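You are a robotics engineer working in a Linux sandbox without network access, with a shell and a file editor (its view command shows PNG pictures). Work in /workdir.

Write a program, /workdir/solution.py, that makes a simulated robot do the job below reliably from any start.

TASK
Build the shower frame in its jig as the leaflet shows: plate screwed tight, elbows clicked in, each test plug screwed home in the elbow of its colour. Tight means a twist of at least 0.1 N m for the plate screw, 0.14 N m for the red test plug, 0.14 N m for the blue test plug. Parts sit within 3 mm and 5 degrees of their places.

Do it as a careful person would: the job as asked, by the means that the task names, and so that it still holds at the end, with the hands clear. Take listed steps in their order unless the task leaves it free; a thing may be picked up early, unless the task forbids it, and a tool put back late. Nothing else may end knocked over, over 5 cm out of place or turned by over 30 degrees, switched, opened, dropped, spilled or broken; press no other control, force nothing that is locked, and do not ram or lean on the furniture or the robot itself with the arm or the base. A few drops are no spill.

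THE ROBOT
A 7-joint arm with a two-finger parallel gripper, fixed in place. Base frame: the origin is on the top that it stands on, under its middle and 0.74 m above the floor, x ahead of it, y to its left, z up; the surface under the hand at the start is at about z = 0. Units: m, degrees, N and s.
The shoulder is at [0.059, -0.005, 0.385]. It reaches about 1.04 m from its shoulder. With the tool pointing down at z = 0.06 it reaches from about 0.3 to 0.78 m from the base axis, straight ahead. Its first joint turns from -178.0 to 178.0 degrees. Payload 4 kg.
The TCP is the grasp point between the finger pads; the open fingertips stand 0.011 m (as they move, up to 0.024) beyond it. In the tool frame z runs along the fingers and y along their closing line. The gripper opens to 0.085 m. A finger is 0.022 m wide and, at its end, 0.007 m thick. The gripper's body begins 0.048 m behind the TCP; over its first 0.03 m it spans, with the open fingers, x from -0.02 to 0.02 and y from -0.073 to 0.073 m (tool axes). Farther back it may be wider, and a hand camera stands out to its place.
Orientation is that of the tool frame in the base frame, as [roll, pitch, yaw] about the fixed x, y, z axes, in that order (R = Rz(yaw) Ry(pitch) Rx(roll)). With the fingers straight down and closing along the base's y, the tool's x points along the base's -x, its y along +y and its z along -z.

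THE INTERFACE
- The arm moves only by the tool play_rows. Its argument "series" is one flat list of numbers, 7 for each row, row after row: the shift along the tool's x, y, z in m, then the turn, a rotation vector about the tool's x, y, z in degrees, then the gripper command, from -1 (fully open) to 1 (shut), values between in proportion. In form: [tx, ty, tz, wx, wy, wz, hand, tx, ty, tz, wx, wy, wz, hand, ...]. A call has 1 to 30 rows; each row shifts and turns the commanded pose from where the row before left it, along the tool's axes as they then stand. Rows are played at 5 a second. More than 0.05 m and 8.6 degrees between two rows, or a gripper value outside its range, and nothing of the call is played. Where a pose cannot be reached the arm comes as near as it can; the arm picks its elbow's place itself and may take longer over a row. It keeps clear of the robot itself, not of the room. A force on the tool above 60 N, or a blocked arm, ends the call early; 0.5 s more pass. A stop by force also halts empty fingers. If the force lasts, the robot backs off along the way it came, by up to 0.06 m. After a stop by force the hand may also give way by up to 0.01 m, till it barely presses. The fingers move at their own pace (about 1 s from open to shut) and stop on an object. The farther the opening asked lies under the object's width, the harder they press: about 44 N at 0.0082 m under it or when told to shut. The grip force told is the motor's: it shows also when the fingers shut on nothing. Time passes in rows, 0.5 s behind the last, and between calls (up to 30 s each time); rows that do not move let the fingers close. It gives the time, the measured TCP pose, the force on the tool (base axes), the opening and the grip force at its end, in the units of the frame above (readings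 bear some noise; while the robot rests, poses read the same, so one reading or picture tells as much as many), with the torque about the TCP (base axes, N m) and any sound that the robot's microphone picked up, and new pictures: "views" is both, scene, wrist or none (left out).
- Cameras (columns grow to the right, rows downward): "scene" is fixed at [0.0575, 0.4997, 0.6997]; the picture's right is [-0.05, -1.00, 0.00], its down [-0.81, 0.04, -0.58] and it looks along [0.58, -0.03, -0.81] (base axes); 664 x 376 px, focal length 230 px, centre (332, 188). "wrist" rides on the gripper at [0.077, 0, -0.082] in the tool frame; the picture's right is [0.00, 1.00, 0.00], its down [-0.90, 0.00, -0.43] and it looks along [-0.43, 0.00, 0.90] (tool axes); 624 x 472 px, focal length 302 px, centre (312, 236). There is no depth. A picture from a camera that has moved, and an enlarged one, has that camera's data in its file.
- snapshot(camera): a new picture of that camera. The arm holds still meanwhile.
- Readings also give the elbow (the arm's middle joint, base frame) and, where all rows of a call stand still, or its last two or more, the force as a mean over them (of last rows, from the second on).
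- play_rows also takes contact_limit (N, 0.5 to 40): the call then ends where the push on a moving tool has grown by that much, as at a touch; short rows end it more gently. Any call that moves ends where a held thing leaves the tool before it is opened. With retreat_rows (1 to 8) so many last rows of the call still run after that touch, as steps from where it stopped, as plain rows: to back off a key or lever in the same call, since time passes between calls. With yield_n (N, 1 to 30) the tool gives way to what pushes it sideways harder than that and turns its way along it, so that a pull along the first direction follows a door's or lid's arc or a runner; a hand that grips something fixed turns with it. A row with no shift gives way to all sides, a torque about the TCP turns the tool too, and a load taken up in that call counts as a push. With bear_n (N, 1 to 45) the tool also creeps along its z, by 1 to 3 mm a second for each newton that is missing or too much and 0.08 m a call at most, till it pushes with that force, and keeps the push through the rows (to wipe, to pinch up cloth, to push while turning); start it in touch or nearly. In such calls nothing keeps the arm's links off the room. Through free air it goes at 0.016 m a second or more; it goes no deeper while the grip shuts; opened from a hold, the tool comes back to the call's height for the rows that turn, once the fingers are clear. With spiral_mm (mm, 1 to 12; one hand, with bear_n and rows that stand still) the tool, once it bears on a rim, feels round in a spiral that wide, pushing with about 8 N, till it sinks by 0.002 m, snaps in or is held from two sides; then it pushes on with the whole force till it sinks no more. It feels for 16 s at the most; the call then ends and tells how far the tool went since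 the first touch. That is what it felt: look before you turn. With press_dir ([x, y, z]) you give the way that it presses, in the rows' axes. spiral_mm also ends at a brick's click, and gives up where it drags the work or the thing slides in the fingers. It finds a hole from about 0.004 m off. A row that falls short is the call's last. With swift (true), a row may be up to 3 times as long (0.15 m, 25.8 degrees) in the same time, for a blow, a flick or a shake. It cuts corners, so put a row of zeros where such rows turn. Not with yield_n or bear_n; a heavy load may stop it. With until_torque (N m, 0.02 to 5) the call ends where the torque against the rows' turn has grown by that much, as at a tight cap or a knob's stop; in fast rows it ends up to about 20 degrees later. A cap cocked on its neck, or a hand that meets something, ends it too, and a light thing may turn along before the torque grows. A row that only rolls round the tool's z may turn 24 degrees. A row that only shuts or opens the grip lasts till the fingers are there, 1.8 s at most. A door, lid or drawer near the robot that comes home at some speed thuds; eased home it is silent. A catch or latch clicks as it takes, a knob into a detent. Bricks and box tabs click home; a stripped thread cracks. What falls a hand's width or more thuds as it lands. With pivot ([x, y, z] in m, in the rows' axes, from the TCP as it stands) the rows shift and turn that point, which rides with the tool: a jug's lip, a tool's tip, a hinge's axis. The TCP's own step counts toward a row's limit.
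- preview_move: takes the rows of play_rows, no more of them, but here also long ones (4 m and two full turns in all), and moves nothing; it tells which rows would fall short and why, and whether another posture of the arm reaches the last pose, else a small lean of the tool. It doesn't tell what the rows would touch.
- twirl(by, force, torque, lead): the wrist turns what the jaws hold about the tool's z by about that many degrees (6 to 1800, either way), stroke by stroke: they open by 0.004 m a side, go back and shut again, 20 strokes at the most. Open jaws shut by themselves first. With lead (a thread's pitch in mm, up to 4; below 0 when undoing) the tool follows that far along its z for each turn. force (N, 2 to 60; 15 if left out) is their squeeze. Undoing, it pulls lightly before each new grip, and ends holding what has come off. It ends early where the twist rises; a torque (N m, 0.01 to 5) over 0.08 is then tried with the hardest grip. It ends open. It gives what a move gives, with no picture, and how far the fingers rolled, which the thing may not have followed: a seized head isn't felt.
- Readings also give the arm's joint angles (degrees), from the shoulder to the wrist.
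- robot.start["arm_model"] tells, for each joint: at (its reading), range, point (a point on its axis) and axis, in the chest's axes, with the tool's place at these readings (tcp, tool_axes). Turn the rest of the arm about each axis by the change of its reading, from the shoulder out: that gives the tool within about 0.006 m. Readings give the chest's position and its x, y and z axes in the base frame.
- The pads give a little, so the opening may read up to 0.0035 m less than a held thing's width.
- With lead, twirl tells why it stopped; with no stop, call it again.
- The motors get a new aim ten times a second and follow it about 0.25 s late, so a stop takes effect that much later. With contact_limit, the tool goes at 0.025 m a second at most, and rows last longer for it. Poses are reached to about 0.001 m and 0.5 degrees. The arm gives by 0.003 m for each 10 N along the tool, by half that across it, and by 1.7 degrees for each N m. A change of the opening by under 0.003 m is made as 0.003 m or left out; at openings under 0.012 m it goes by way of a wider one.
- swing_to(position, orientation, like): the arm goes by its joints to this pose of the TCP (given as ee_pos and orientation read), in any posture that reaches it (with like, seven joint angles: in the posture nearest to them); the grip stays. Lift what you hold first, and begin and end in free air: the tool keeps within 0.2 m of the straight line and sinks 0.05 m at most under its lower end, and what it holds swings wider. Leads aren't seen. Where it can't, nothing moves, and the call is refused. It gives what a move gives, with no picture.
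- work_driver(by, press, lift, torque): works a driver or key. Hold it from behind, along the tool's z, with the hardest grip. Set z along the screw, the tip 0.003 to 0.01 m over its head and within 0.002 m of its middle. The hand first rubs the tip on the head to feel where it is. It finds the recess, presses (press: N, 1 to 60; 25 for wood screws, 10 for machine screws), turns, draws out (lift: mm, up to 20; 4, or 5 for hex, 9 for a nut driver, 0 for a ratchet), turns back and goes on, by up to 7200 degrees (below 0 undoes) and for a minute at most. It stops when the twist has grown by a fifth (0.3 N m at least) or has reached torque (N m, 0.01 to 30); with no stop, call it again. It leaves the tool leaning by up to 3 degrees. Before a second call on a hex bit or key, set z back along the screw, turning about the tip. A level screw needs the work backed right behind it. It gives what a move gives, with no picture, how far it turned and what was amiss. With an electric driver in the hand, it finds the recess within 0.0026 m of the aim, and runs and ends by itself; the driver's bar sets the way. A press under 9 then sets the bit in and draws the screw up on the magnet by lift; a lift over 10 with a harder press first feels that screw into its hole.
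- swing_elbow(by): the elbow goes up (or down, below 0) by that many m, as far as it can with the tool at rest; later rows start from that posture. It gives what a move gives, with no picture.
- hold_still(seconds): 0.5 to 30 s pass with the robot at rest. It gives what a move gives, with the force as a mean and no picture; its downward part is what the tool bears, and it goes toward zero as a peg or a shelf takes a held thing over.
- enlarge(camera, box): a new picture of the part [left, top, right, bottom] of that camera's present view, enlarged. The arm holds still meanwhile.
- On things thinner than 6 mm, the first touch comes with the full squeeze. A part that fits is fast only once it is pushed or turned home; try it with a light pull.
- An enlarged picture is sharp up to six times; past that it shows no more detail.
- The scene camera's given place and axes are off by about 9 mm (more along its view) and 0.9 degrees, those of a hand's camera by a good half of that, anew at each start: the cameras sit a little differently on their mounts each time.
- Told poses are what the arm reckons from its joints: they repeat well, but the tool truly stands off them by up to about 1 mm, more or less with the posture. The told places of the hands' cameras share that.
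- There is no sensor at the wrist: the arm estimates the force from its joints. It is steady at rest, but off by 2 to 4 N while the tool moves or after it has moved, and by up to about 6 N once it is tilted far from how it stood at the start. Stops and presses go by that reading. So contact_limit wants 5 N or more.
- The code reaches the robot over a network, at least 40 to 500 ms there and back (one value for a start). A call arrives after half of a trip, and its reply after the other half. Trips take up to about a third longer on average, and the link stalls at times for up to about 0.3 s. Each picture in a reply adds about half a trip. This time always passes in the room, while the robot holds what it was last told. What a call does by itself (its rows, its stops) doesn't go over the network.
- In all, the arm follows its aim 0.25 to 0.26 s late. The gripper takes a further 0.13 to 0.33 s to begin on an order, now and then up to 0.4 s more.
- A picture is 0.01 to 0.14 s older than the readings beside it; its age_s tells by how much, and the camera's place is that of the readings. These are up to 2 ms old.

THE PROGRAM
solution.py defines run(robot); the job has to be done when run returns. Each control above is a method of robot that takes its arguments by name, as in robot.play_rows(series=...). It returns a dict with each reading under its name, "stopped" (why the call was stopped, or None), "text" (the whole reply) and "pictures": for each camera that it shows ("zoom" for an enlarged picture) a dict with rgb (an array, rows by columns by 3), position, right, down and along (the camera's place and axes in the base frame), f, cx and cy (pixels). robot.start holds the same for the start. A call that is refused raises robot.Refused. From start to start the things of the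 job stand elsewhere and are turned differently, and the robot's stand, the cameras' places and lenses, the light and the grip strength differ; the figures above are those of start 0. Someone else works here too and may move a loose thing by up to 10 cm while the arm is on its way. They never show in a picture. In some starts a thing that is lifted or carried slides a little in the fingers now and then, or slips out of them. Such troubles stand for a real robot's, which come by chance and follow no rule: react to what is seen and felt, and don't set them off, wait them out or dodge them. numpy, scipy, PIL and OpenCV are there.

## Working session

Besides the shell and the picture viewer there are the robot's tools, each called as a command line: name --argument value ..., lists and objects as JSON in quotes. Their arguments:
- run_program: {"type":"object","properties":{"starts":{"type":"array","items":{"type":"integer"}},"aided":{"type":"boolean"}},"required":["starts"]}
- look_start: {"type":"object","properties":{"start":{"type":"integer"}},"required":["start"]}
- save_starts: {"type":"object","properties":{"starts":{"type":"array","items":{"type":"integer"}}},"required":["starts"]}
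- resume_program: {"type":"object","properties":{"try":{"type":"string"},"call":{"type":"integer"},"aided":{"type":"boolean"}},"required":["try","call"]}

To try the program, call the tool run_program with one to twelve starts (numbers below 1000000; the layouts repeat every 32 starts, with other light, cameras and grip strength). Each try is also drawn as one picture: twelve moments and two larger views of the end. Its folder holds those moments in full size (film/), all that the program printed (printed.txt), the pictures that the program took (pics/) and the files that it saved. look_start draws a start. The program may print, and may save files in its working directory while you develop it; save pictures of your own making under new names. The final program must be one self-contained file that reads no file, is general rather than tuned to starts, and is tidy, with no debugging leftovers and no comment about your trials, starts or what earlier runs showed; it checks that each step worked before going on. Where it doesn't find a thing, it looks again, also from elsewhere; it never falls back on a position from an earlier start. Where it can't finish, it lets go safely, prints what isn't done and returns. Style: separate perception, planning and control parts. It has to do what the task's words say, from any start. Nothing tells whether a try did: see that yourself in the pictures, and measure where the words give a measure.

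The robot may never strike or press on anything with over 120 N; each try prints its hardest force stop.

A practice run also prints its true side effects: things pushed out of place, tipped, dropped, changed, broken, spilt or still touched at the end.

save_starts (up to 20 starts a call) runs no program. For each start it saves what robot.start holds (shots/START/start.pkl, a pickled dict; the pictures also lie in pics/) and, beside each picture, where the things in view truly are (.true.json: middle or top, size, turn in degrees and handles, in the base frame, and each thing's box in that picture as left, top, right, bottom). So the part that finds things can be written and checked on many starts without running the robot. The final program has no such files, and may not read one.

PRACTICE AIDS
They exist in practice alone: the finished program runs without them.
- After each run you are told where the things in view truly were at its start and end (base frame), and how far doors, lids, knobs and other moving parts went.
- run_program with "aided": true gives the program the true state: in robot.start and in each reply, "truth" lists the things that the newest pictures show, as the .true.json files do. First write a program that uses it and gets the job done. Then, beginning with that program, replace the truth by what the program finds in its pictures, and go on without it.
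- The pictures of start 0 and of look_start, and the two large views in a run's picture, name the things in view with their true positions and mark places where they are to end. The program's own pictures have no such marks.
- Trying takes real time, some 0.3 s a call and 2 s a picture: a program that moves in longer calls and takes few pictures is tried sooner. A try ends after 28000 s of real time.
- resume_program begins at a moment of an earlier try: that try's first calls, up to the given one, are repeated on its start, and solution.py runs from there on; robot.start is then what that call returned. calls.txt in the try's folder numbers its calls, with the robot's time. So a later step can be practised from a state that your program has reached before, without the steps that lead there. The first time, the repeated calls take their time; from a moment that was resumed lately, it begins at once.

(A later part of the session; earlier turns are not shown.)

View /tmp/a.png

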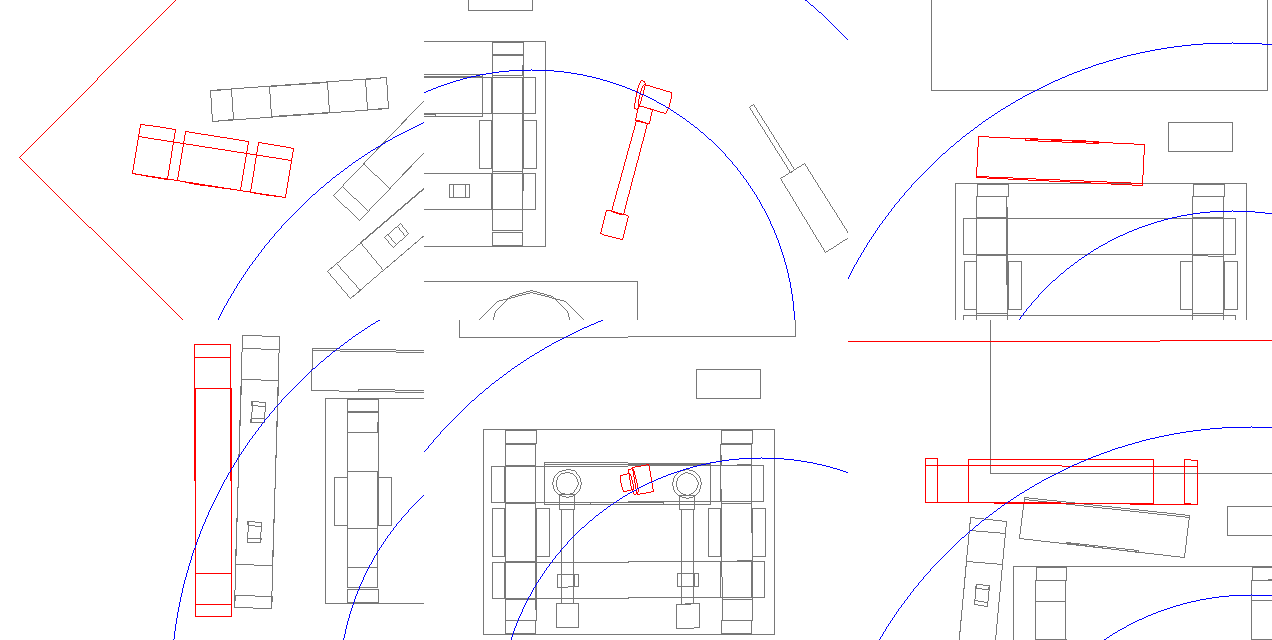

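```bash
cd /workdir; cat src/34_scene.py; cat dev/hook.py | head -120; cat dev/L dev/R; cat dev/ed.py
```

```text
class Thing:
    """Something on the bench, with its pose as last seen."""

    def __init__(self, name, shape, pattern=None, yaws=(0,), slack=(8, 6, 3), spins=(0,), sure=0.38):
        self.name, self.shape, self.pattern, self.yaws, self.spins = name, shape, pattern, yaws, spins
        self.sure = sure
        self.slack = (slack[0] * MM, slack[1] * MM, 0, 0, 0, slack[2])
        self.pose = self.marks = self.colours = None
        self.size = float(np.ptp(shape.bounds, axis=0).max())
        self.lost = self.riding = False

    @property
    def middle(self):
        return apply(self.pose, np.mean(self.shape.bounds, axis=0))


class Scene:
    """Where the jig, the kit and the things round them are."""

    def __init__(self):
        def board(name, shape, x, y, z, step):
            return Thing(name, shape, wood_pattern(x, y, z), range(-90, 90, step), (12, 7, step + 1))

        self.level, self.bench_colour = 0.0, None
        self.room, self.pedestal = room_shape(), pedestal_shape()
        self.jig = board("jig", jig_shape(), 128, 182, 15, 3)
        self.stand = board("screw stand", stand_shape(), 40, 18, 15, 8)
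        self.leaflet = Thing("leaflet", leaflet_shape(), leaflet_pattern(), range(-90, 90, 2), (8, 20, 2))
        self.driver = Thing("screwdriver", driver_shape(), driver_pattern(), range(0, 360, 4), (3, 5, 6), (0, 180), 0.25)
        self.clip_noggin = board("clip noggin", with_clips(noggin_shape()), 170, 22.5, 32, 2)
        self.drilled_noggin = board("drilled noggin", with_inserts(noggin_shape()), 170, 22.5, 32, 2)
        self.clip_noggin.marks, self.drilled_noggin.marks = with_clips(Shape()), with_inserts(Shape())
        self.studs = [board(f"{which} stud", stud_shape(), 110, 19, 55, 3) for which in ("first", "second")]
        self.plate = Thing("mixer plate", plate_shape(), plate_pattern(), range(0, 360, 2), (5, 5, 3))
        self.elbows = {colour: Thing(f"{colour} elbow", elbow_shape(), elbow_pattern(colour), range(0, 360, 3))
                       for colour in COLOURS}
        self.plugs = {colour: Thing(f"{colour} test plug", plug_shape(), plug_pattern(colour), slack=(6, 6, 14),
                                    spins=range(0, 180, 20)) for colour in COLOURS}
        self.screws = [Thing(f"{which} plate screw", screw_shape()) for which in ("first", "second")]
        self.things = [self.jig, self.leaflet, self.drilled_noggin, self.clip_noggin, *self.studs, self.stand,
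                       self.plate, *self.elbows.values(), *self.plugs.values(), self.driver, *self.screws]

    def bodies(self, *without):
        """The (shape, pose) pairs of what stands on the bench."""
        return [(self.pedestal, np.eye(4))] + [(thing.shape, thing.pose) for thing in self.things
                                               if thing.pose is not None and not thing.riding and thing not in without]

    def loose_near(self, thing, distance):
        """The other things that lie loose on the bench within a distance of one, but for the screws."""
        return [other for other in self.things
                if other not in (thing, self.jig, self.leaflet, *self.screws) and other.pose is not None and not other.riding
                and apply(other.pose, other.shape.probes)[:, 2].min() < self.level + 8 * MM
                and other.shape.distance(apply(inv(other.pose), [thing.middle]))[0] < distance]

    def chart(self, views, centre=(0.3, 0.05), span=(0.65, 0.9)):
        chart = Chart(views, self.level, np.subtract(centre, span), np.add(centre, span))
        self.bench_colour = chart.balance(self.bench_colour)
        return chart

    def on_bench(self, spots, margin=0.0):
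        """Which spots lie on the bench, and not under the robot's own foot."""
        if self.jig.pose is None:
            return np.linalg.norm(spots, axis=1) < 0.6
        x, y, _ = apply(inv(self.jig.pose), np.insert(spots, 2, 0, axis=1)).T
        return ((x > margin - 0.4) & (x < 0.41 - margin) & (np.abs(y) < 0.66 - margin)
                & (self.pedestal.distance(np.insert(spots, 2, 0.05, axis=1)) > 0.015))

    def vacant(self, spots, *without, margin=0.0):
        """Which spots lie on the bench and under none of the known things."""
        vacant = self.on_bench(spots, margin)
        for shape, pose in self.bodies(*without)[1:]:
            local = apply(inv(pose), np.insert(spots, 2, 0, axis=1))[:, :2]
            vacant &= np.any((local < shape.bounds[0][:2]) | (local > shape.bounds[1][:2]), axis=1)
        return vacant

    def search(self, chart, thing, sure=0.0):
        """Looks for a thing on a chart and keeps the pose at which its edges show best."""
        matches = chart.match(thing.pattern, thing.yaws, lambda spots: self.vacant(spots, thing), 4)
        others = self.bodies(thing)
        fits = [fit(thing.shape, pose @ turn(EZ, spin), chart.views, thing.slack, others)
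                for score, pose in matches if score > 0.6 * matches[0][0] for spin in thing.spins]
        fits = [found for found in fits if found.merit > max(sure, thing.sure)]
        if thing.marks:
            fits = [fit(thing.marks, found.pose, chart.views, np.zeros(6), others) for found in fits]
            fits = [found for found in fits if found.support > 0.3]
        thing.pose = max(fits, key=lambda found: found.support).pose if fits else None
        if thing.pose is not None and thing.colours is None:
            thing.colours = palette_of(thing.shape, thing.pose, chart.views, others)
        return thing.pose is not None

    def guess(self, views, thing, centre, span):
        """About where round a point the views show a thing's colours."""
        hull = Hull(views, thing.colours, self.bodies(thing), self.level, centre, span, span / 50)
        cells = hull.likeliest(thing.shape, lambda cells: self.on_bench(cells[:, :2]))
        return cells[np.linalg.norm(cells - cells[0], axis=1) < thing.size].mean(0)

    def search_anyhow(self, views, thing, centre, span):
        """Looks round a point for a thing that may lie on any side, and on top of other things."""
        on_foot = [thing.pose] if self.search(self.chart(views, centre, (span + 0.1, span + 0.1)), thing) else []
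        if self.search_from(views, thing, on_foot, 0.7):
            return True
        hull = Hull(views, thing.colours, self.bodies(thing), self.level, centre, span)
        return self.search_from(views, thing, [*on_foot, *hull.poses(thing.shape)], thing.sure + 0.2,
                                lambda pose: 0.28 * hull.fill_at(apply(pose, thing.shape.filling)))

    def search_from(self, views, thing, poses, sure, bonus=lambda pose: 0):
        """Fits a thing freely, starting from each of some rough poses, and keeps the best if that is good enough."""
        others, middle = self.bodies(thing), thing.shape.filling.mean(0)
        levers = np.linalg.norm(np.cross(np.eye(3)[:, None], thing.shape.probes - middle), axis=2).max(1)
        slack = np.r_[8 * MM, 8 * MM, 8 * MM, np.minimum(20, np.degrees(8 * MM / levers))]

        def settled(pose, scale, effort):
            return fit(thing.shape, pose, views, scale * slack, others, pose @ shift(*middle), effort=effort)

        rough = sorted((settled(pose, 1, 120000) for pose in poses), key=lambda found: found.merit)[-3:]
        fits = [settled(settled(found.pose, 0.6, 120000).pose, 0.2, 9000) for found in rough]
        merits = [found.merit + bonus(found.pose) for found in fits]
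        thing.pose = fits[np.argmax(merits)].pose if fits and max(merits) > sure else None
        return thing.pose is not None

    def specks(self, chart):
        """Spots on a chart at which a screw may lie, the likeliest first."""
        def allowed(spots):
            return self.vacant(spots, *self.screws) & (self.pedestal.distance(np.insert(spots, 2, 0.07, axis=1)) > 0.02)

        return chart.specks(self.bodies(*self.screws), allowed, 8)

    def search_screw(self, screw, point, views):
        """Looks for a screw that lies near a point."""
        others, slack = self.bodies(screw), (9 * MM, 9 * MM, 0, 0, 0, 11)
        starts = [lying_screw(*point, yaw) @ shift(z=5 * MM) for yaw in range(0, 360, 20)]
        found = max((fit(screw.shape, pose, views, slack, others, shift(*point)) for pose in starts),
                    key=lambda found: found.merit)
        screw.pose = found.pose if found.merit > screw.sure else None
        return screw.pose is not None
# ---- development harness (never part of the final program)
import pickle, sys, traceback, os, time, base64, zlib
np.set_printoptions(suppress=True, linewidth=200, precision=2)
RESUME = None
STOP = None
def log(*a):
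    with open('log.txt', 'a') as f: f.write(' '.join(map(str, a)) + '\n')
def show(p):
    return f"({p[0,3]*1e3:.1f} {p[1,3]*1e3:.1f} {p[2,3]*1e3:.1f} y{heading(p[:3,0]):.2f} t{angle_between(p[:3,2],EZ):.1f})"
class Spy:
    def __init__(s, robot): s._r = robot; s.start = robot.start; s.Refused = robot.Refused; s.n = 0; s.truth = []
    def __getattr__(s, name):
        def f(**k):
            s.n += 1
            try: r = getattr(s._r, name)(**k)
            except s.Refused as e: log(f'  #{s.n} {name} REFUSED', k, e); s.n -= 1; raise
            if r.get('truth'): s.truth = r['truth']
            if 'ee_pos' in r:
                o = {a: np.round(b).astype(int).tolist() if a == 'like' else b for a, b in k.items() if a not in ('series', 'position', 'orientation')}
                extra = [l for l in r['text'].splitlines() if l.split(':')[0] not in KNOWN]
                log(f"  #{s.n} {name} {len(k.get('series', []))//7} {o or ''} t{r['time_s']} {np.round(np.array(r['ee_pos'])*1e3,1).tolist()} {r['orientation']} F{r['force']} T{r['torque']} w{r['gripper_width']*1e3:.1f} g{r['gripper_force']:.0f} q{np.round(r['joint angles']).astype(int).tolist()} ez{r['elbow'][2]:.2f}", *extra)
            elif 'heard' in r or 'heard' in r.get('text', ''): log(f'  #{s.n} {name} heard', r.get('heard'))
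            return r
        return f
KNOWN = {'stops so far','time_s','ee_pos','orientation','force','mean force','torque','gripper_width','gripper_force','joint angles','elbow','chest position','chest axes',"joints allow a turn about the tool's z of"}
_fit = fit; FITS = [0]; B = [None]
def fit(shape, pose, views, slack, others=(), frame=None, free=False, effort=9000):
    r = _fit(shape, pose, views, slack, others, frame, free, effort)
    who = sys._getframe(1).f_code.co_name
    if not free and who not in ('<genexpr>', '<listcomp>', 'settled', 'search'):
        name = ([t.name for t in B[0].scene.things if t.shape is shape] + ['?'])[0]
        d = inv(pose) @ r.pose; FITS[0] += 1
        if who == 'look_round': log(f' round {name} s{r.support:.2f} n{r.count}')
        elif len(views) < 5 and r.support > 0.15 or who in ('refit', 'weigh_up'):
            log(f" fit{FITS[0]} {who} {name} s{r.support:.2f} n{r.count} {show(r.pose)} d{d[:3,3]*1e3}{np.degrees(rotvec(d))}")
            pickle.dump((name, pose, r.pose, [(v.picture, v.tool, v.opening, v.load and (v.load.thing.name, v.load.hold)) for v in views], B[0].camera.mount, slack, frame,
                         {t.name: t.pose for t in B[0].scene.things}), open(f'fit{FITS[0]:03d}.pkl', 'wb'))
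    return r
_weigh = Handler.weigh_up
def weigh_up(s, view):
    before = s.load.hold
    try: _weigh(s, view)
    finally:
        FITS[0] += 1; t = s.load.thing; d = inv(before) @ s.load.hold; r = _fit(t.shape, view.tool @ s.load.hold, [view], np.zeros(6))
        log(f" fit{FITS[0]} weigh {t.name} s{r.support:.2f} n{r.count} d{d[:3,3]*1e3}{np.degrees(rotvec(d))}")
        pickle.dump((t.name, view.tool @ before, view.tool @ s.load.hold, [(view.picture, view.tool, view.opening, None)], s.camera.mount, None, None, {}), open(f'fit{FITS[0]:03d}.pkl', 'wb'))
Handler.weigh_up = weigh_up
_print = print
def print(*a): log('!!!', *a); _print(*a)
_same = looks_the_same
def looks_the_same(*a):
    r = _same(*a); log('  same', r); return r
_hunt = Looker.hunt; HUNTS = [0]
def truth_of(spy, thing):
    return [f"{t['name']} {t['centre']} {t['yaw']} t{t['tilt']};" for t in spy.truth if t['name'].split()[-1] in thing.name or 'tail' in t['name'] and 'elbow' in thing.name]
def hunt(s, thing):
    log(' hunt', thing.name, thing.pose is not None and show(thing.pose))
    try: _hunt(s, thing)
    finally: log('  truth', *truth_of(s.arm.robot, thing))
    log(' found', show(thing.pose), 'middle', thing.middle * 1e3)
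Looker.hunt = hunt
def dump_views(kind, scene, thing, views, *args):
    HUNTS[0] += 1; log(f'  {kind} hunt{HUNTS[0]:02d}', *args)
    pickle.dump((kind, thing.name, args, [(v.picture, v.tool, v.opening) for v in views], views[0].camera.mount, {t.name: t.pose for t in scene.things},
                 scene.level, scene.bench_colour, thing.colours, B[0].arm.robot.truth), open(f'hunt{HUNTS[0]:02d}.pkl', 'wb'))
def spy_on(kind):
    old = getattr(Scene, kind)
    def new(s, views, thing, *args):
        dump_views(kind, s, thing, views, *args); t = time.process_time(); r = old(s, views, thing, *args); log('   ->', r, f'cpu {time.process_time() - t:.0f}'); return r
    setattr(Scene, kind, new)
spy_on('guess'); spy_on('search_anyhow')
def save_state(b, spy, i):
    st = dict(n=spy.n, i=i, mount=b.camera.mount, aim=b.arm.aim, order=b.arm.order, reach=b.reach.__dict__,
              things=[(t.name, t.pose, (t.riding, t.lost, t.colours)) for t in b.scene.things], studs=[t.name for t in b.scene.studs],
              scene={k: getattr(b.scene, k) for k in ('level', 'bench_colour')}, lens=b.first_picture, specks=b.specks,
              load=b.load and (b.load.thing.name, b.load.hold, b.load.width),
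              overview=[])
    pickle.dump(st, open(f'state{i:02d}.pkl', 'wb'))
def run(robot):
    spy = Spy(robot); first = 0
    if RESUME:
        st = pickle.load(open(RESUME, 'rb'))
        Reach.__init__ = lambda s, start: s.__dict__.update(st['reach'])
        spy.start = dict(robot.start, pictures={'wrist': st['lens']})
    b = B[0] = Builder(spy)
    if RESUME:
        spy.n, first = st['n'], st['i']; b.camera.mount, b.arm.aim, b.arm.order = st['mount'], st['aim'], st['order']
        by = {t.name: t for t in b.scene.things}
        for n, p, ip in st['things']:
            by[n].pose = p
            if ip: by[n].riding, by[n].lost, by[n].colours = ip
        b.scene.studs = [by[n] for n in st['studs']]; b.scene.__dict__.update(st['scene'])
        b.overview = [View(p, T, w, b.camera) for p, T, w in st['overview']]
        b.specks = st.get('specks', [])
        if st['load']: b.load = Load(by[st['load'][0]], *st['load'][1:])
    try:
        for i, (name, step) in enumerate(b.steps()):
            if i < first: continue
            if i: save_state(b, spy, i)
            if i == STOP: break
            log(f'=== {i} {name} (call {spy.n}, cpu {time.process_time():.0f})'); ok = b.attempt(name, step)
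            log(f'  truth', *[f"{t['name']} {t['centre']} {t['yaw']} t{t['tilt']};" for t in spy.truth])
            if not ok: raise Trouble('GAVE UP ' + name)
            if i == 0:
                pickle.dump([(v.picture, v.tool, v.opening) for v in b.overview], open('survey.pkl', 'wb'))
                log('level', b.scene.level, *[f'\n   {t.name} {show(t.pose) if t.pose is not None else None}' for t in b.scene.things])
        else: save_state(b, spy, i + 1); b.withdraw(); _print('BUILT')
    except Exception:
        save_state(b, spy, 99); log(traceback.format_exc()); print(traceback.format_exc().splitlines()[-1])
#!/bin/bash
# L run from to : compact log
python3 - "$@" <<'P'
import sys,re,glob
t=open(glob.glob(f'/workdir/runs/{sys.argv[1]}*/log.txt')[0]).read().split('\n'); a,b=sys.argv[2],sys.argv[3] if len(sys.argv)>3 else 'zzz'
on=False
for l in t:
    if l.startswith('=== '+a+' ') or l.startswith('  #'+a[1:]+' ') and a[0]=='c': on=True
    elif l.startswith('=== '+b+' ') or l.startswith('  #'+b[1:]+' ') and b[0]=='c': break
    if on:
        l=re.sub('the force on the tool changed.*got','contact',l); l=l.replace('play_rows','p').replace("'contact_limit': ",'cl').replace(', ',',')
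        if len(sys.argv)<=4: l=re.sub(r' q\[.*?\] ez\S+','',l); l=re.sub(r' T\[.*?\]','',l)
        print(l[:420])
P
#!/bin/bash
# R run : troubles, per-step call counts
for d in /workdir/runs/$1*; do echo "${d##*/} $(grep '^===' $d/log.txt | sed 's/=== \([0-9]*\).*call \([0-9]*\),.*/\2/' | awk 'NR>1{printf "%d ", $1-p}{p=$1}') $(grep '^===' $d/log.txt | tail -1 | grep -o 'cpu [0-9]*') sounds: $(grep -o 'heard.\{0,14\}' $d/log.txt | tr -cd 'a-z \n' | sed 's/heard *//' | cut -d' ' -f1 | tr '\n' ' ')"; done
class F:
    def __init__(s,p): s.p='/workdir/'+p; s.t=open(s.p).read()
    def rep(s,a,b):
        assert s.t.count(a)==1,(s.t.count(a),a); s.t=s.t.replace(a,b); return s
    def sub(s,a,b,new):
        i=s.t.index(a); j=s.t.index(b,i) if b else len(s.t); s.t=s.t[:i]+new+s.t[j:]; return s
    def __enter__(s): return s
    def __exit__(s,*a):
        if a[0] is None: open(s.p,'w').write(s.t)
```

```bash
cd /workdir; cat src/10_geometry.py
```

```text
import collections
import contextlib
import functools
import itertools
import re

import cv2
import numpy as np
from scipy import ndimage
from scipy.optimize import least_squares
from scipy.spatial import ConvexHull
from scipy.spatial.transform import Rotation

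MM = 0.001
EX, EY, EZ = np.eye(3)


class Trouble(Exception):
    """A step did not work out; the message tells what was seen or felt."""


class NoWay(Trouble):
    """The planner found no free way to a pose."""


# =============================================================================
# Geometry: poses are 4 x 4 matrices, lengths in metres, angles in degrees
# =============================================================================

def shift(x=0.0, y=0.0, z=0.0):
    pose = np.eye(4)
    pose[:3, 3] = x, y, z
    return pose


def turn(axis, degrees):
    pose = np.eye(4)
    pose[:3, :3] = cv2.Rodrigues(np.asarray(axis, float) * np.radians(degrees))[0]
    return pose


def twist(six):
    """Pose from a shift and a rotation vector in radians."""
    pose = shift(*six[:3])
    pose[:3, :3] = cv2.Rodrigues(np.array(six[3:6], float))[0]
    return pose


def flat(x, y, z, yaw):
    return shift(x, y, z) @ turn(EZ, yaw)


def inv(pose):
    out = np.eye(4)
    out[:3, :3] = pose[:3, :3].T
    out[:3, 3] = -pose[:3, :3].T @ pose[:3, 3]
    return out


def apply(pose, points):
    return np.asarray(points, float) @ pose[:3, :3].T + pose[:3, 3]


def rotvec(matrix):
    return Rotation.from_matrix(matrix[:3, :3]).as_rotvec()


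def unit(v):
    return v / np.maximum(np.linalg.norm(v, axis=-1, keepdims=True), 1e-12)


def wrap(degrees, period=360.0):
    return (degrees + period / 2) % period - period / 2


def heading(v):
    return float(np.degrees(np.arctan2(v[1], v[0])))


def angle_between(a, b):
    return float(np.degrees(np.arccos(np.clip(unit(a) @ unit(b), -1, 1))))


def gap(a, b):
    """Distance and angle between two poses."""
    return (float(np.linalg.norm(a[:3, 3] - b[:3, 3])),
            float(np.degrees(np.linalg.norm(rotvec(inv(a) @ b)))))


def blend(a, b, share):
    out = a @ twist([0, 0, 0, *(share * rotvec(inv(a) @ b))])
    out[:3, 3] = a[:3, 3] + share * (b[:3, 3] - a[:3, 3])
    return out


def tool_down(position, yaw):
    """Fingers straight down, the camera's side of the hand towards the heading yaw."""
    return flat(*position, yaw) @ turn(EX, 180)


def stood_on(up):
    """The least turn that brings a direction to point straight up."""
    axis = np.cross(up, EZ)
    return turn(unit(axis) if np.linalg.norm(axis) > 1e-6 else EX, angle_between(up, EZ))


def way_out(tool):
    """The steepest direction in which open fingers can leave what lies between them."""
    return unit(EZ - tool[:3, 1] * tool[2, 1])


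class Shape:
    """A rigid thing, given in millimetres: edges that show in pictures and convex solids."""

    def __init__(self, spacing=3.0):
        self.spacing = spacing
        self.points, self.tangents = np.zeros((0, 3)), np.zeros((0, 3))
        self.rods, self.solids, self.corners = [], [], []

    def line(self, a, b, spacing=None):
        a, b = np.array(a, float), np.array(b, float)
        count = max(1, round(np.linalg.norm(b - a) / (spacing or self.spacing)))
        share = (np.arange(count)[:, None] + 0.5) / count
        return self._edges(a + share * (b - a), np.tile(unit(b - a), (count, 1)))

    def loop(self, corners, spacing=None):
        for a, b in zip(corners, np.roll(corners, -1, axis=0)):
            self.line(a, b, spacing)
        return self

    def circle(self, centre, radius, axis=2, spacing=None):
        count = max(12, int(2 * np.pi * radius / (spacing or self.spacing)))
        out = self._ring(count, axis)
        return self._edges(np.array(centre) + radius * out, np.cross(np.eye(3)[axis], out))

    def prism(self, outline, axis, low, high, edges=True, solid=True):
        """An outline in the two other axes, drawn out along the given one."""
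        ends = [np.insert(np.array(outline, float), axis, end, axis=1) for end in (low, high)]
        if edges:
            self.loop(ends[0]).loop(ends[1])
            for a, b in zip(*ends):
                self.line(a, b)
        if solid:
            normals = unit(np.cross(np.roll(ends[0], -1, axis=0) - ends[0], np.eye(3)[axis]))
            normals *= np.sign(np.sum(normals * (ends[0] - ends[0].mean(0)), axis=1))[:, None]
            offsets = np.r_[np.sum(normals * ends[0], axis=1), high, -low]
            self.solids.append((np.vstack([normals, np.eye(3)[axis], -np.eye(3)[axis]]), offsets * MM))
            self.corners.append(np.vstack(ends) * MM)
        return self

    def box(self, x, y, z, edges=True):
        outline = [(x[0], y[0]), (x[1], y[0]), (x[1], y[1]), (x[0], y[1])]
        return self.prism(outline, 2, min(z), max(z), edges)

    def rod(self, centre, radius, axis, low, high, rims=(0, 1), solid=True):
        """A cylinder along an axis, round the centre given in the two other axes."""
        ends = [np.insert(np.array(centre, float), axis, end) for end in (low, high)]
        for i in rims:
            self.circle(ends[i], radius, axis)
        count = max(1, round((high - low) / self.spacing))
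        share = (np.arange(count)[:, None] + 0.5) / count
        self.rods.append(((ends[0] + share * (ends[1] - ends[0])) * MM, np.eye(3)[axis], radius * MM))
        if solid:
            outline = np.delete(self._ring(12, axis), axis, axis=1) * radius + centre
            self.prism(outline, axis, low, high, edges=False)
        return self

    def outline_from(self, eye):
        """Edge points and their tangents, with the flanks of the cylinders as seen from eye."""
        points, tangents = [self.points], [self.tangents]
        for spine, axis, radius in self.rods:
            to_eye = eye - spine[0]
            to_eye = to_eye - axis * (to_eye @ axis)
            near = radius / max(np.linalg.norm(to_eye), 1e-9)
            if near < 0.8:
                for side in (-1, 1):
                    out = near * unit(to_eye) + side * np.sqrt(1 - near ** 2) * np.cross(axis, unit(to_eye))
                    points.append(spine + radius * out)
                    tangents.append(np.tile(axis, (len(spine), 1)))
        return np.vstack(points), np.vstack(tangents)

    def entry(self, eye, rays, grow=0.0):
        """How many times its length each ray from eye runs till it enters the shape (all in the shape's axes)."""
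        nearest = np.full(len(rays), np.inf)
        for normals, offsets in self.solids:
            rate = rays @ normals.T
            rate[np.abs(rate) < 1e-12] = 1e-12
            share = (offsets + grow - normals @ eye) / rate
            enter, leave = np.where(rate < 0, share, 0).max(1), np.where(rate > 0, share, np.inf).min(1)
            nearest = np.where(enter < leave, np.minimum(nearest, enter), nearest)
        return nearest

    def hides(self, eye, points, grow=-0.25 * MM):
        """Which points lie behind or in the shape as seen from eye."""
        return self.entry(eye, points - eye, grow) < 1

    def distance(self, points):
        """About how far each point lies outside the shape (below zero: inside)."""
        return np.min([(points @ normals.T - offsets).max(1) for normals, offsets in self.solids], axis=0)

    def bounds(self):
        corners = np.vstack(self.corners)
        return corners.min(0), corners.max(0)

    def probes(self):
        """Points along the edges of the solids, with which to feel for collisions."""
        points = []
        for corners in self.corners:
            ends = corners.reshape(2, -1, 3)
            partners = np.vstack([np.roll(ends, 1, axis=1).reshape(-1, 3), ends[1]])
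            for a, b in zip(np.vstack([corners, ends[0]]), partners):
                length = np.linalg.norm(b - a)
                points.append(np.linspace(a, b, 2 + int(length / max(8 * MM, length / 25))))
        return np.unique(np.vstack(points).round(5), axis=0)

    def filling(self):
        """A few hundred points spread evenly through the shape."""
        points = np.random.default_rng(0).uniform(*self.bounds, (20000, 3))
        return points[self.distance(points) < -0.6 * MM][:300]

    def faces(self):
        """The outward normals of the convex hull, each divided by its face's distance from the middle of mass."""
        planes = ConvexHull(np.vstack(self.corners) - self.filling.mean(0)).equations
        return planes[:, :3] / -planes[:, 3:]

    def toppled(self, ups):
        """The directions of the shape that end upward when it is let go on a level top with the given ones upward."""
        for _ in range(8):
            ups = -unit(self.faces[(ups @ self.faces.T).argmin(-1)])
        return ups

    def _edges(self, points, tangents):
        self.points = np.vstack([self.points, points * MM])
        self.tangents = np.vstack([self.tangents, tangents])
        return self

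    @staticmethod
    def _ring(count, axis):
        angles = np.arange(count) * 2 * np.pi / count
        return np.insert(np.c_[np.cos(angles), np.sin(angles)], axis, 0, axis=1)
```

```bash
cd /workdir; for r in runs/046*; do echo ${r##*/}; grep -h '^!!!' $r/log.txt | cut -c5-110 | uniq -c | awk '{$1=$1};1' | tr '\n' '|' | cut -c1-900; echo; done; df -h /workdir | tail -1
```

```text
046_start157
1 DROP first stud [0.39 0.6 0.17] [-34. 13. -4.]|1 left stud in the jig: the first stud has left the fingers|1 DROP drilled noggin [0.38 0.21 0.15] [ 5. 11. -5.]|5 drilled noggin on the studs: the drilled noggin has left the fingers|2 drilled noggin on the studs: the arm didn't get through: it fell short|1 <run_path>.Trouble: GAVE UP drilled noggin on the studs|

046_start158
1 DROP first stud [ 0.28 -0.09 0.18] [53. 4. -2.]|1 right stud in the jig: the first stud has left the fingers|6 right stud in the jig: found no way to take the first stud|1 <run_path>.Trouble: GAVE UP right stud in the jig|

046_start159
1 DROP first stud [0.38 0.43 0.15] [-40. 12. -7.]|1 left stud in the jig: the first stud has left the fingers|1 DROP clip noggin [0.34 0.34 0.15] [-5. -6. -3.]|1 clip noggin on the studs: the clip noggin has left the fingers|1 DROP blue elbow [ 0.29 -0.07 0.16] [41. 1. 8.]|1 blue elbow clicked in: the blue elbow has left the fingers|1 blue elbow clicked in: found no way to take the blue elbow|1 blue elbow clicked in: the fingers met something on their way down to the blue elbow|1 blue elbow clicked in: found no way to take the blue elbow|2 blue elbow clicked in: the fingers met something on their way down to the blue elbow|1 blue elbow clicked in: found no way to take the blue elbow|1 <run_path>.Trouble: GAVE UP blue elbow clicked in|

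046_start160
1 DROP first stud [0.33 0.35 0.15] [-42. 19. -5.]|1 left stud in the jig: the first stud has left the fingers|1 DROP clip noggin [0.25 0.29 0.19] [ -4. -13. -1.]|1 clip noggin on the studs: the clip noggin has left the fingers|1 DROP blue elbow [0.28 0.07 0.16] [36. -6. -8.]|1 blue elbow clicked in: the blue elbow has left the fingers|1 DROP red test plug [ 0.42 -0.14 0.2 ] [29. -2. -4.]|1 red test plug in its elbow: the red test plug has left the fingers|1 red test plug in its elbow: found no way to take the red test plug|1 DROP blue test plug [ 0.46 -0.25 0.18] [15. 6. 2.]|1 blue test plug in its elbow: the blue test plug has left the fingers|

046_start161
1 DROP first stud [0.33 0.68 0.15] [-38. 28. -2.]|2 left stud in the jig: the first stud has left the fingers|1 DROP mixer plate [0.39 0.21 0.15] [ 6. -6. 5.]|1 mixer plate on the drilled noggin: the mixer plate has left the fingers|6 mixer plate on the drilled noggin: found no way to take the mixer plate|1 <run_path>.Trouble: GAVE UP mixer plate on the drilled noggin|

046_start162
1 DROP first stud [0.22 0.32 0.2 ] [ 47. -26. 2.]|1 left stud in the jig: the first stud has left the fingers|1 left stud in the jig: found no free way for the hand|1 left stud in the jig: can't find the first stud|1 left stud in the jig: the fingers closed to 0 mm on the first stud|4 clip noggin on the studs: found no free way for the hand|1 DROP clip noggin [0.35 0.17 0.16] [-2. 8. 4.]|1 clip noggin on the studs: the clip noggin has left the fingers|1 DROP red elbow [ 0.54 -0.1 0.17] [-35. -5. -8.]|1 red elbow clicked in: the red elbow has left the fingers|1 DROP red test plug [0.66 0.03 0.21] [ 33. -11. 3.]|1 red test plug in its elbow: the red test plug has left the fingers|1 red test plug in its elbow: found no way to take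 the red test plug|1 DROP blue test plug [ 0.71 -0.02 0.21] [15. 7. -6.]|1 blue test plug in its elbow: the blue test plug has left the fingers|1 blue test plug in

046_start163
1 DROP first stud [0.24 0.64 0.15] [38. -9. 4.]|2 left stud in the jig: the first stud has left the fingers|1 DROP mixer plate [0.33 0.18 0.15] [-4. 20. 6.]|1 mixer plate on the drilled noggin: the mixer plate has left the fingers|2 mixer plate on the drilled noggin: can't find the mixer plate|4 mixer plate on the drilled noggin: found no way to take the mixer plate|1 <run_path>.Trouble: GAVE UP mixer plate on the drilled noggin|

046_start164
1 DROP first stud [0.33 0.05 0.15] [36. 7. 6.]|1 right stud in the jig: the first stud has left the fingers|1 DROP clip noggin [0.26 0.19 0.19] [ 2. -4. -9.]|1 clip noggin on the studs: the clip noggin has left the fingers|1 DROP blue elbow [ 0.29 -0.01 0.16] [38. -6. -4.]|1 blue elbow clicked in: the blue elbow has left the fingers|1 DROP red test plug [0.37 0.23 0.2 ] [27. 20. -7.]|1 red test plug in its elbow: the red test plug has left the fingers|6 red test plug in its elbow: found no way to take the red test plug|1 <run_path>.Trouble: GAVE UP red test plug in its elbow|

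046_start165
1 DROP first stud [0.34 0.38 0.15] [-42. 1. 9.]|1 left stud in the jig: the first stud has left the fingers|1 left stud in the jig: can't find the first stud|7 drilled noggin on the studs: found no way to take the drilled noggin|1 <run_path>.Trouble: GAVE UP drilled noggin on the studs|

046_start166
1 DROP first stud [0.21 0.76 0.19] [-43. -2. -2.]|1 left stud in the jig: the first stud has left the fingers|1 DROP drilled noggin [0.38 0.26 0.15] [ 6. 8. -8.]|1 drilled noggin on the studs: the drilled noggin has left the fingers|1 DROP red elbow [0.35 0.02 0.18] [36. 16. 2.]|1 red elbow clicked in: the red elbow has left the fingers|1 DROP red test plug [0.36 0.34 0.2 ] [21. -7. 7.]|1 red test plug in its elbow: the red test plug has left the fingers|5 red test plug in its elbow: can't find the red test plug|1 red test plug in its elbow: found no way to take the red test plug|1 <run_path>.Trouble: GAVE UP red test plug in its elbow|

/dev/vda        252G  5.3G   76G   7% /
```

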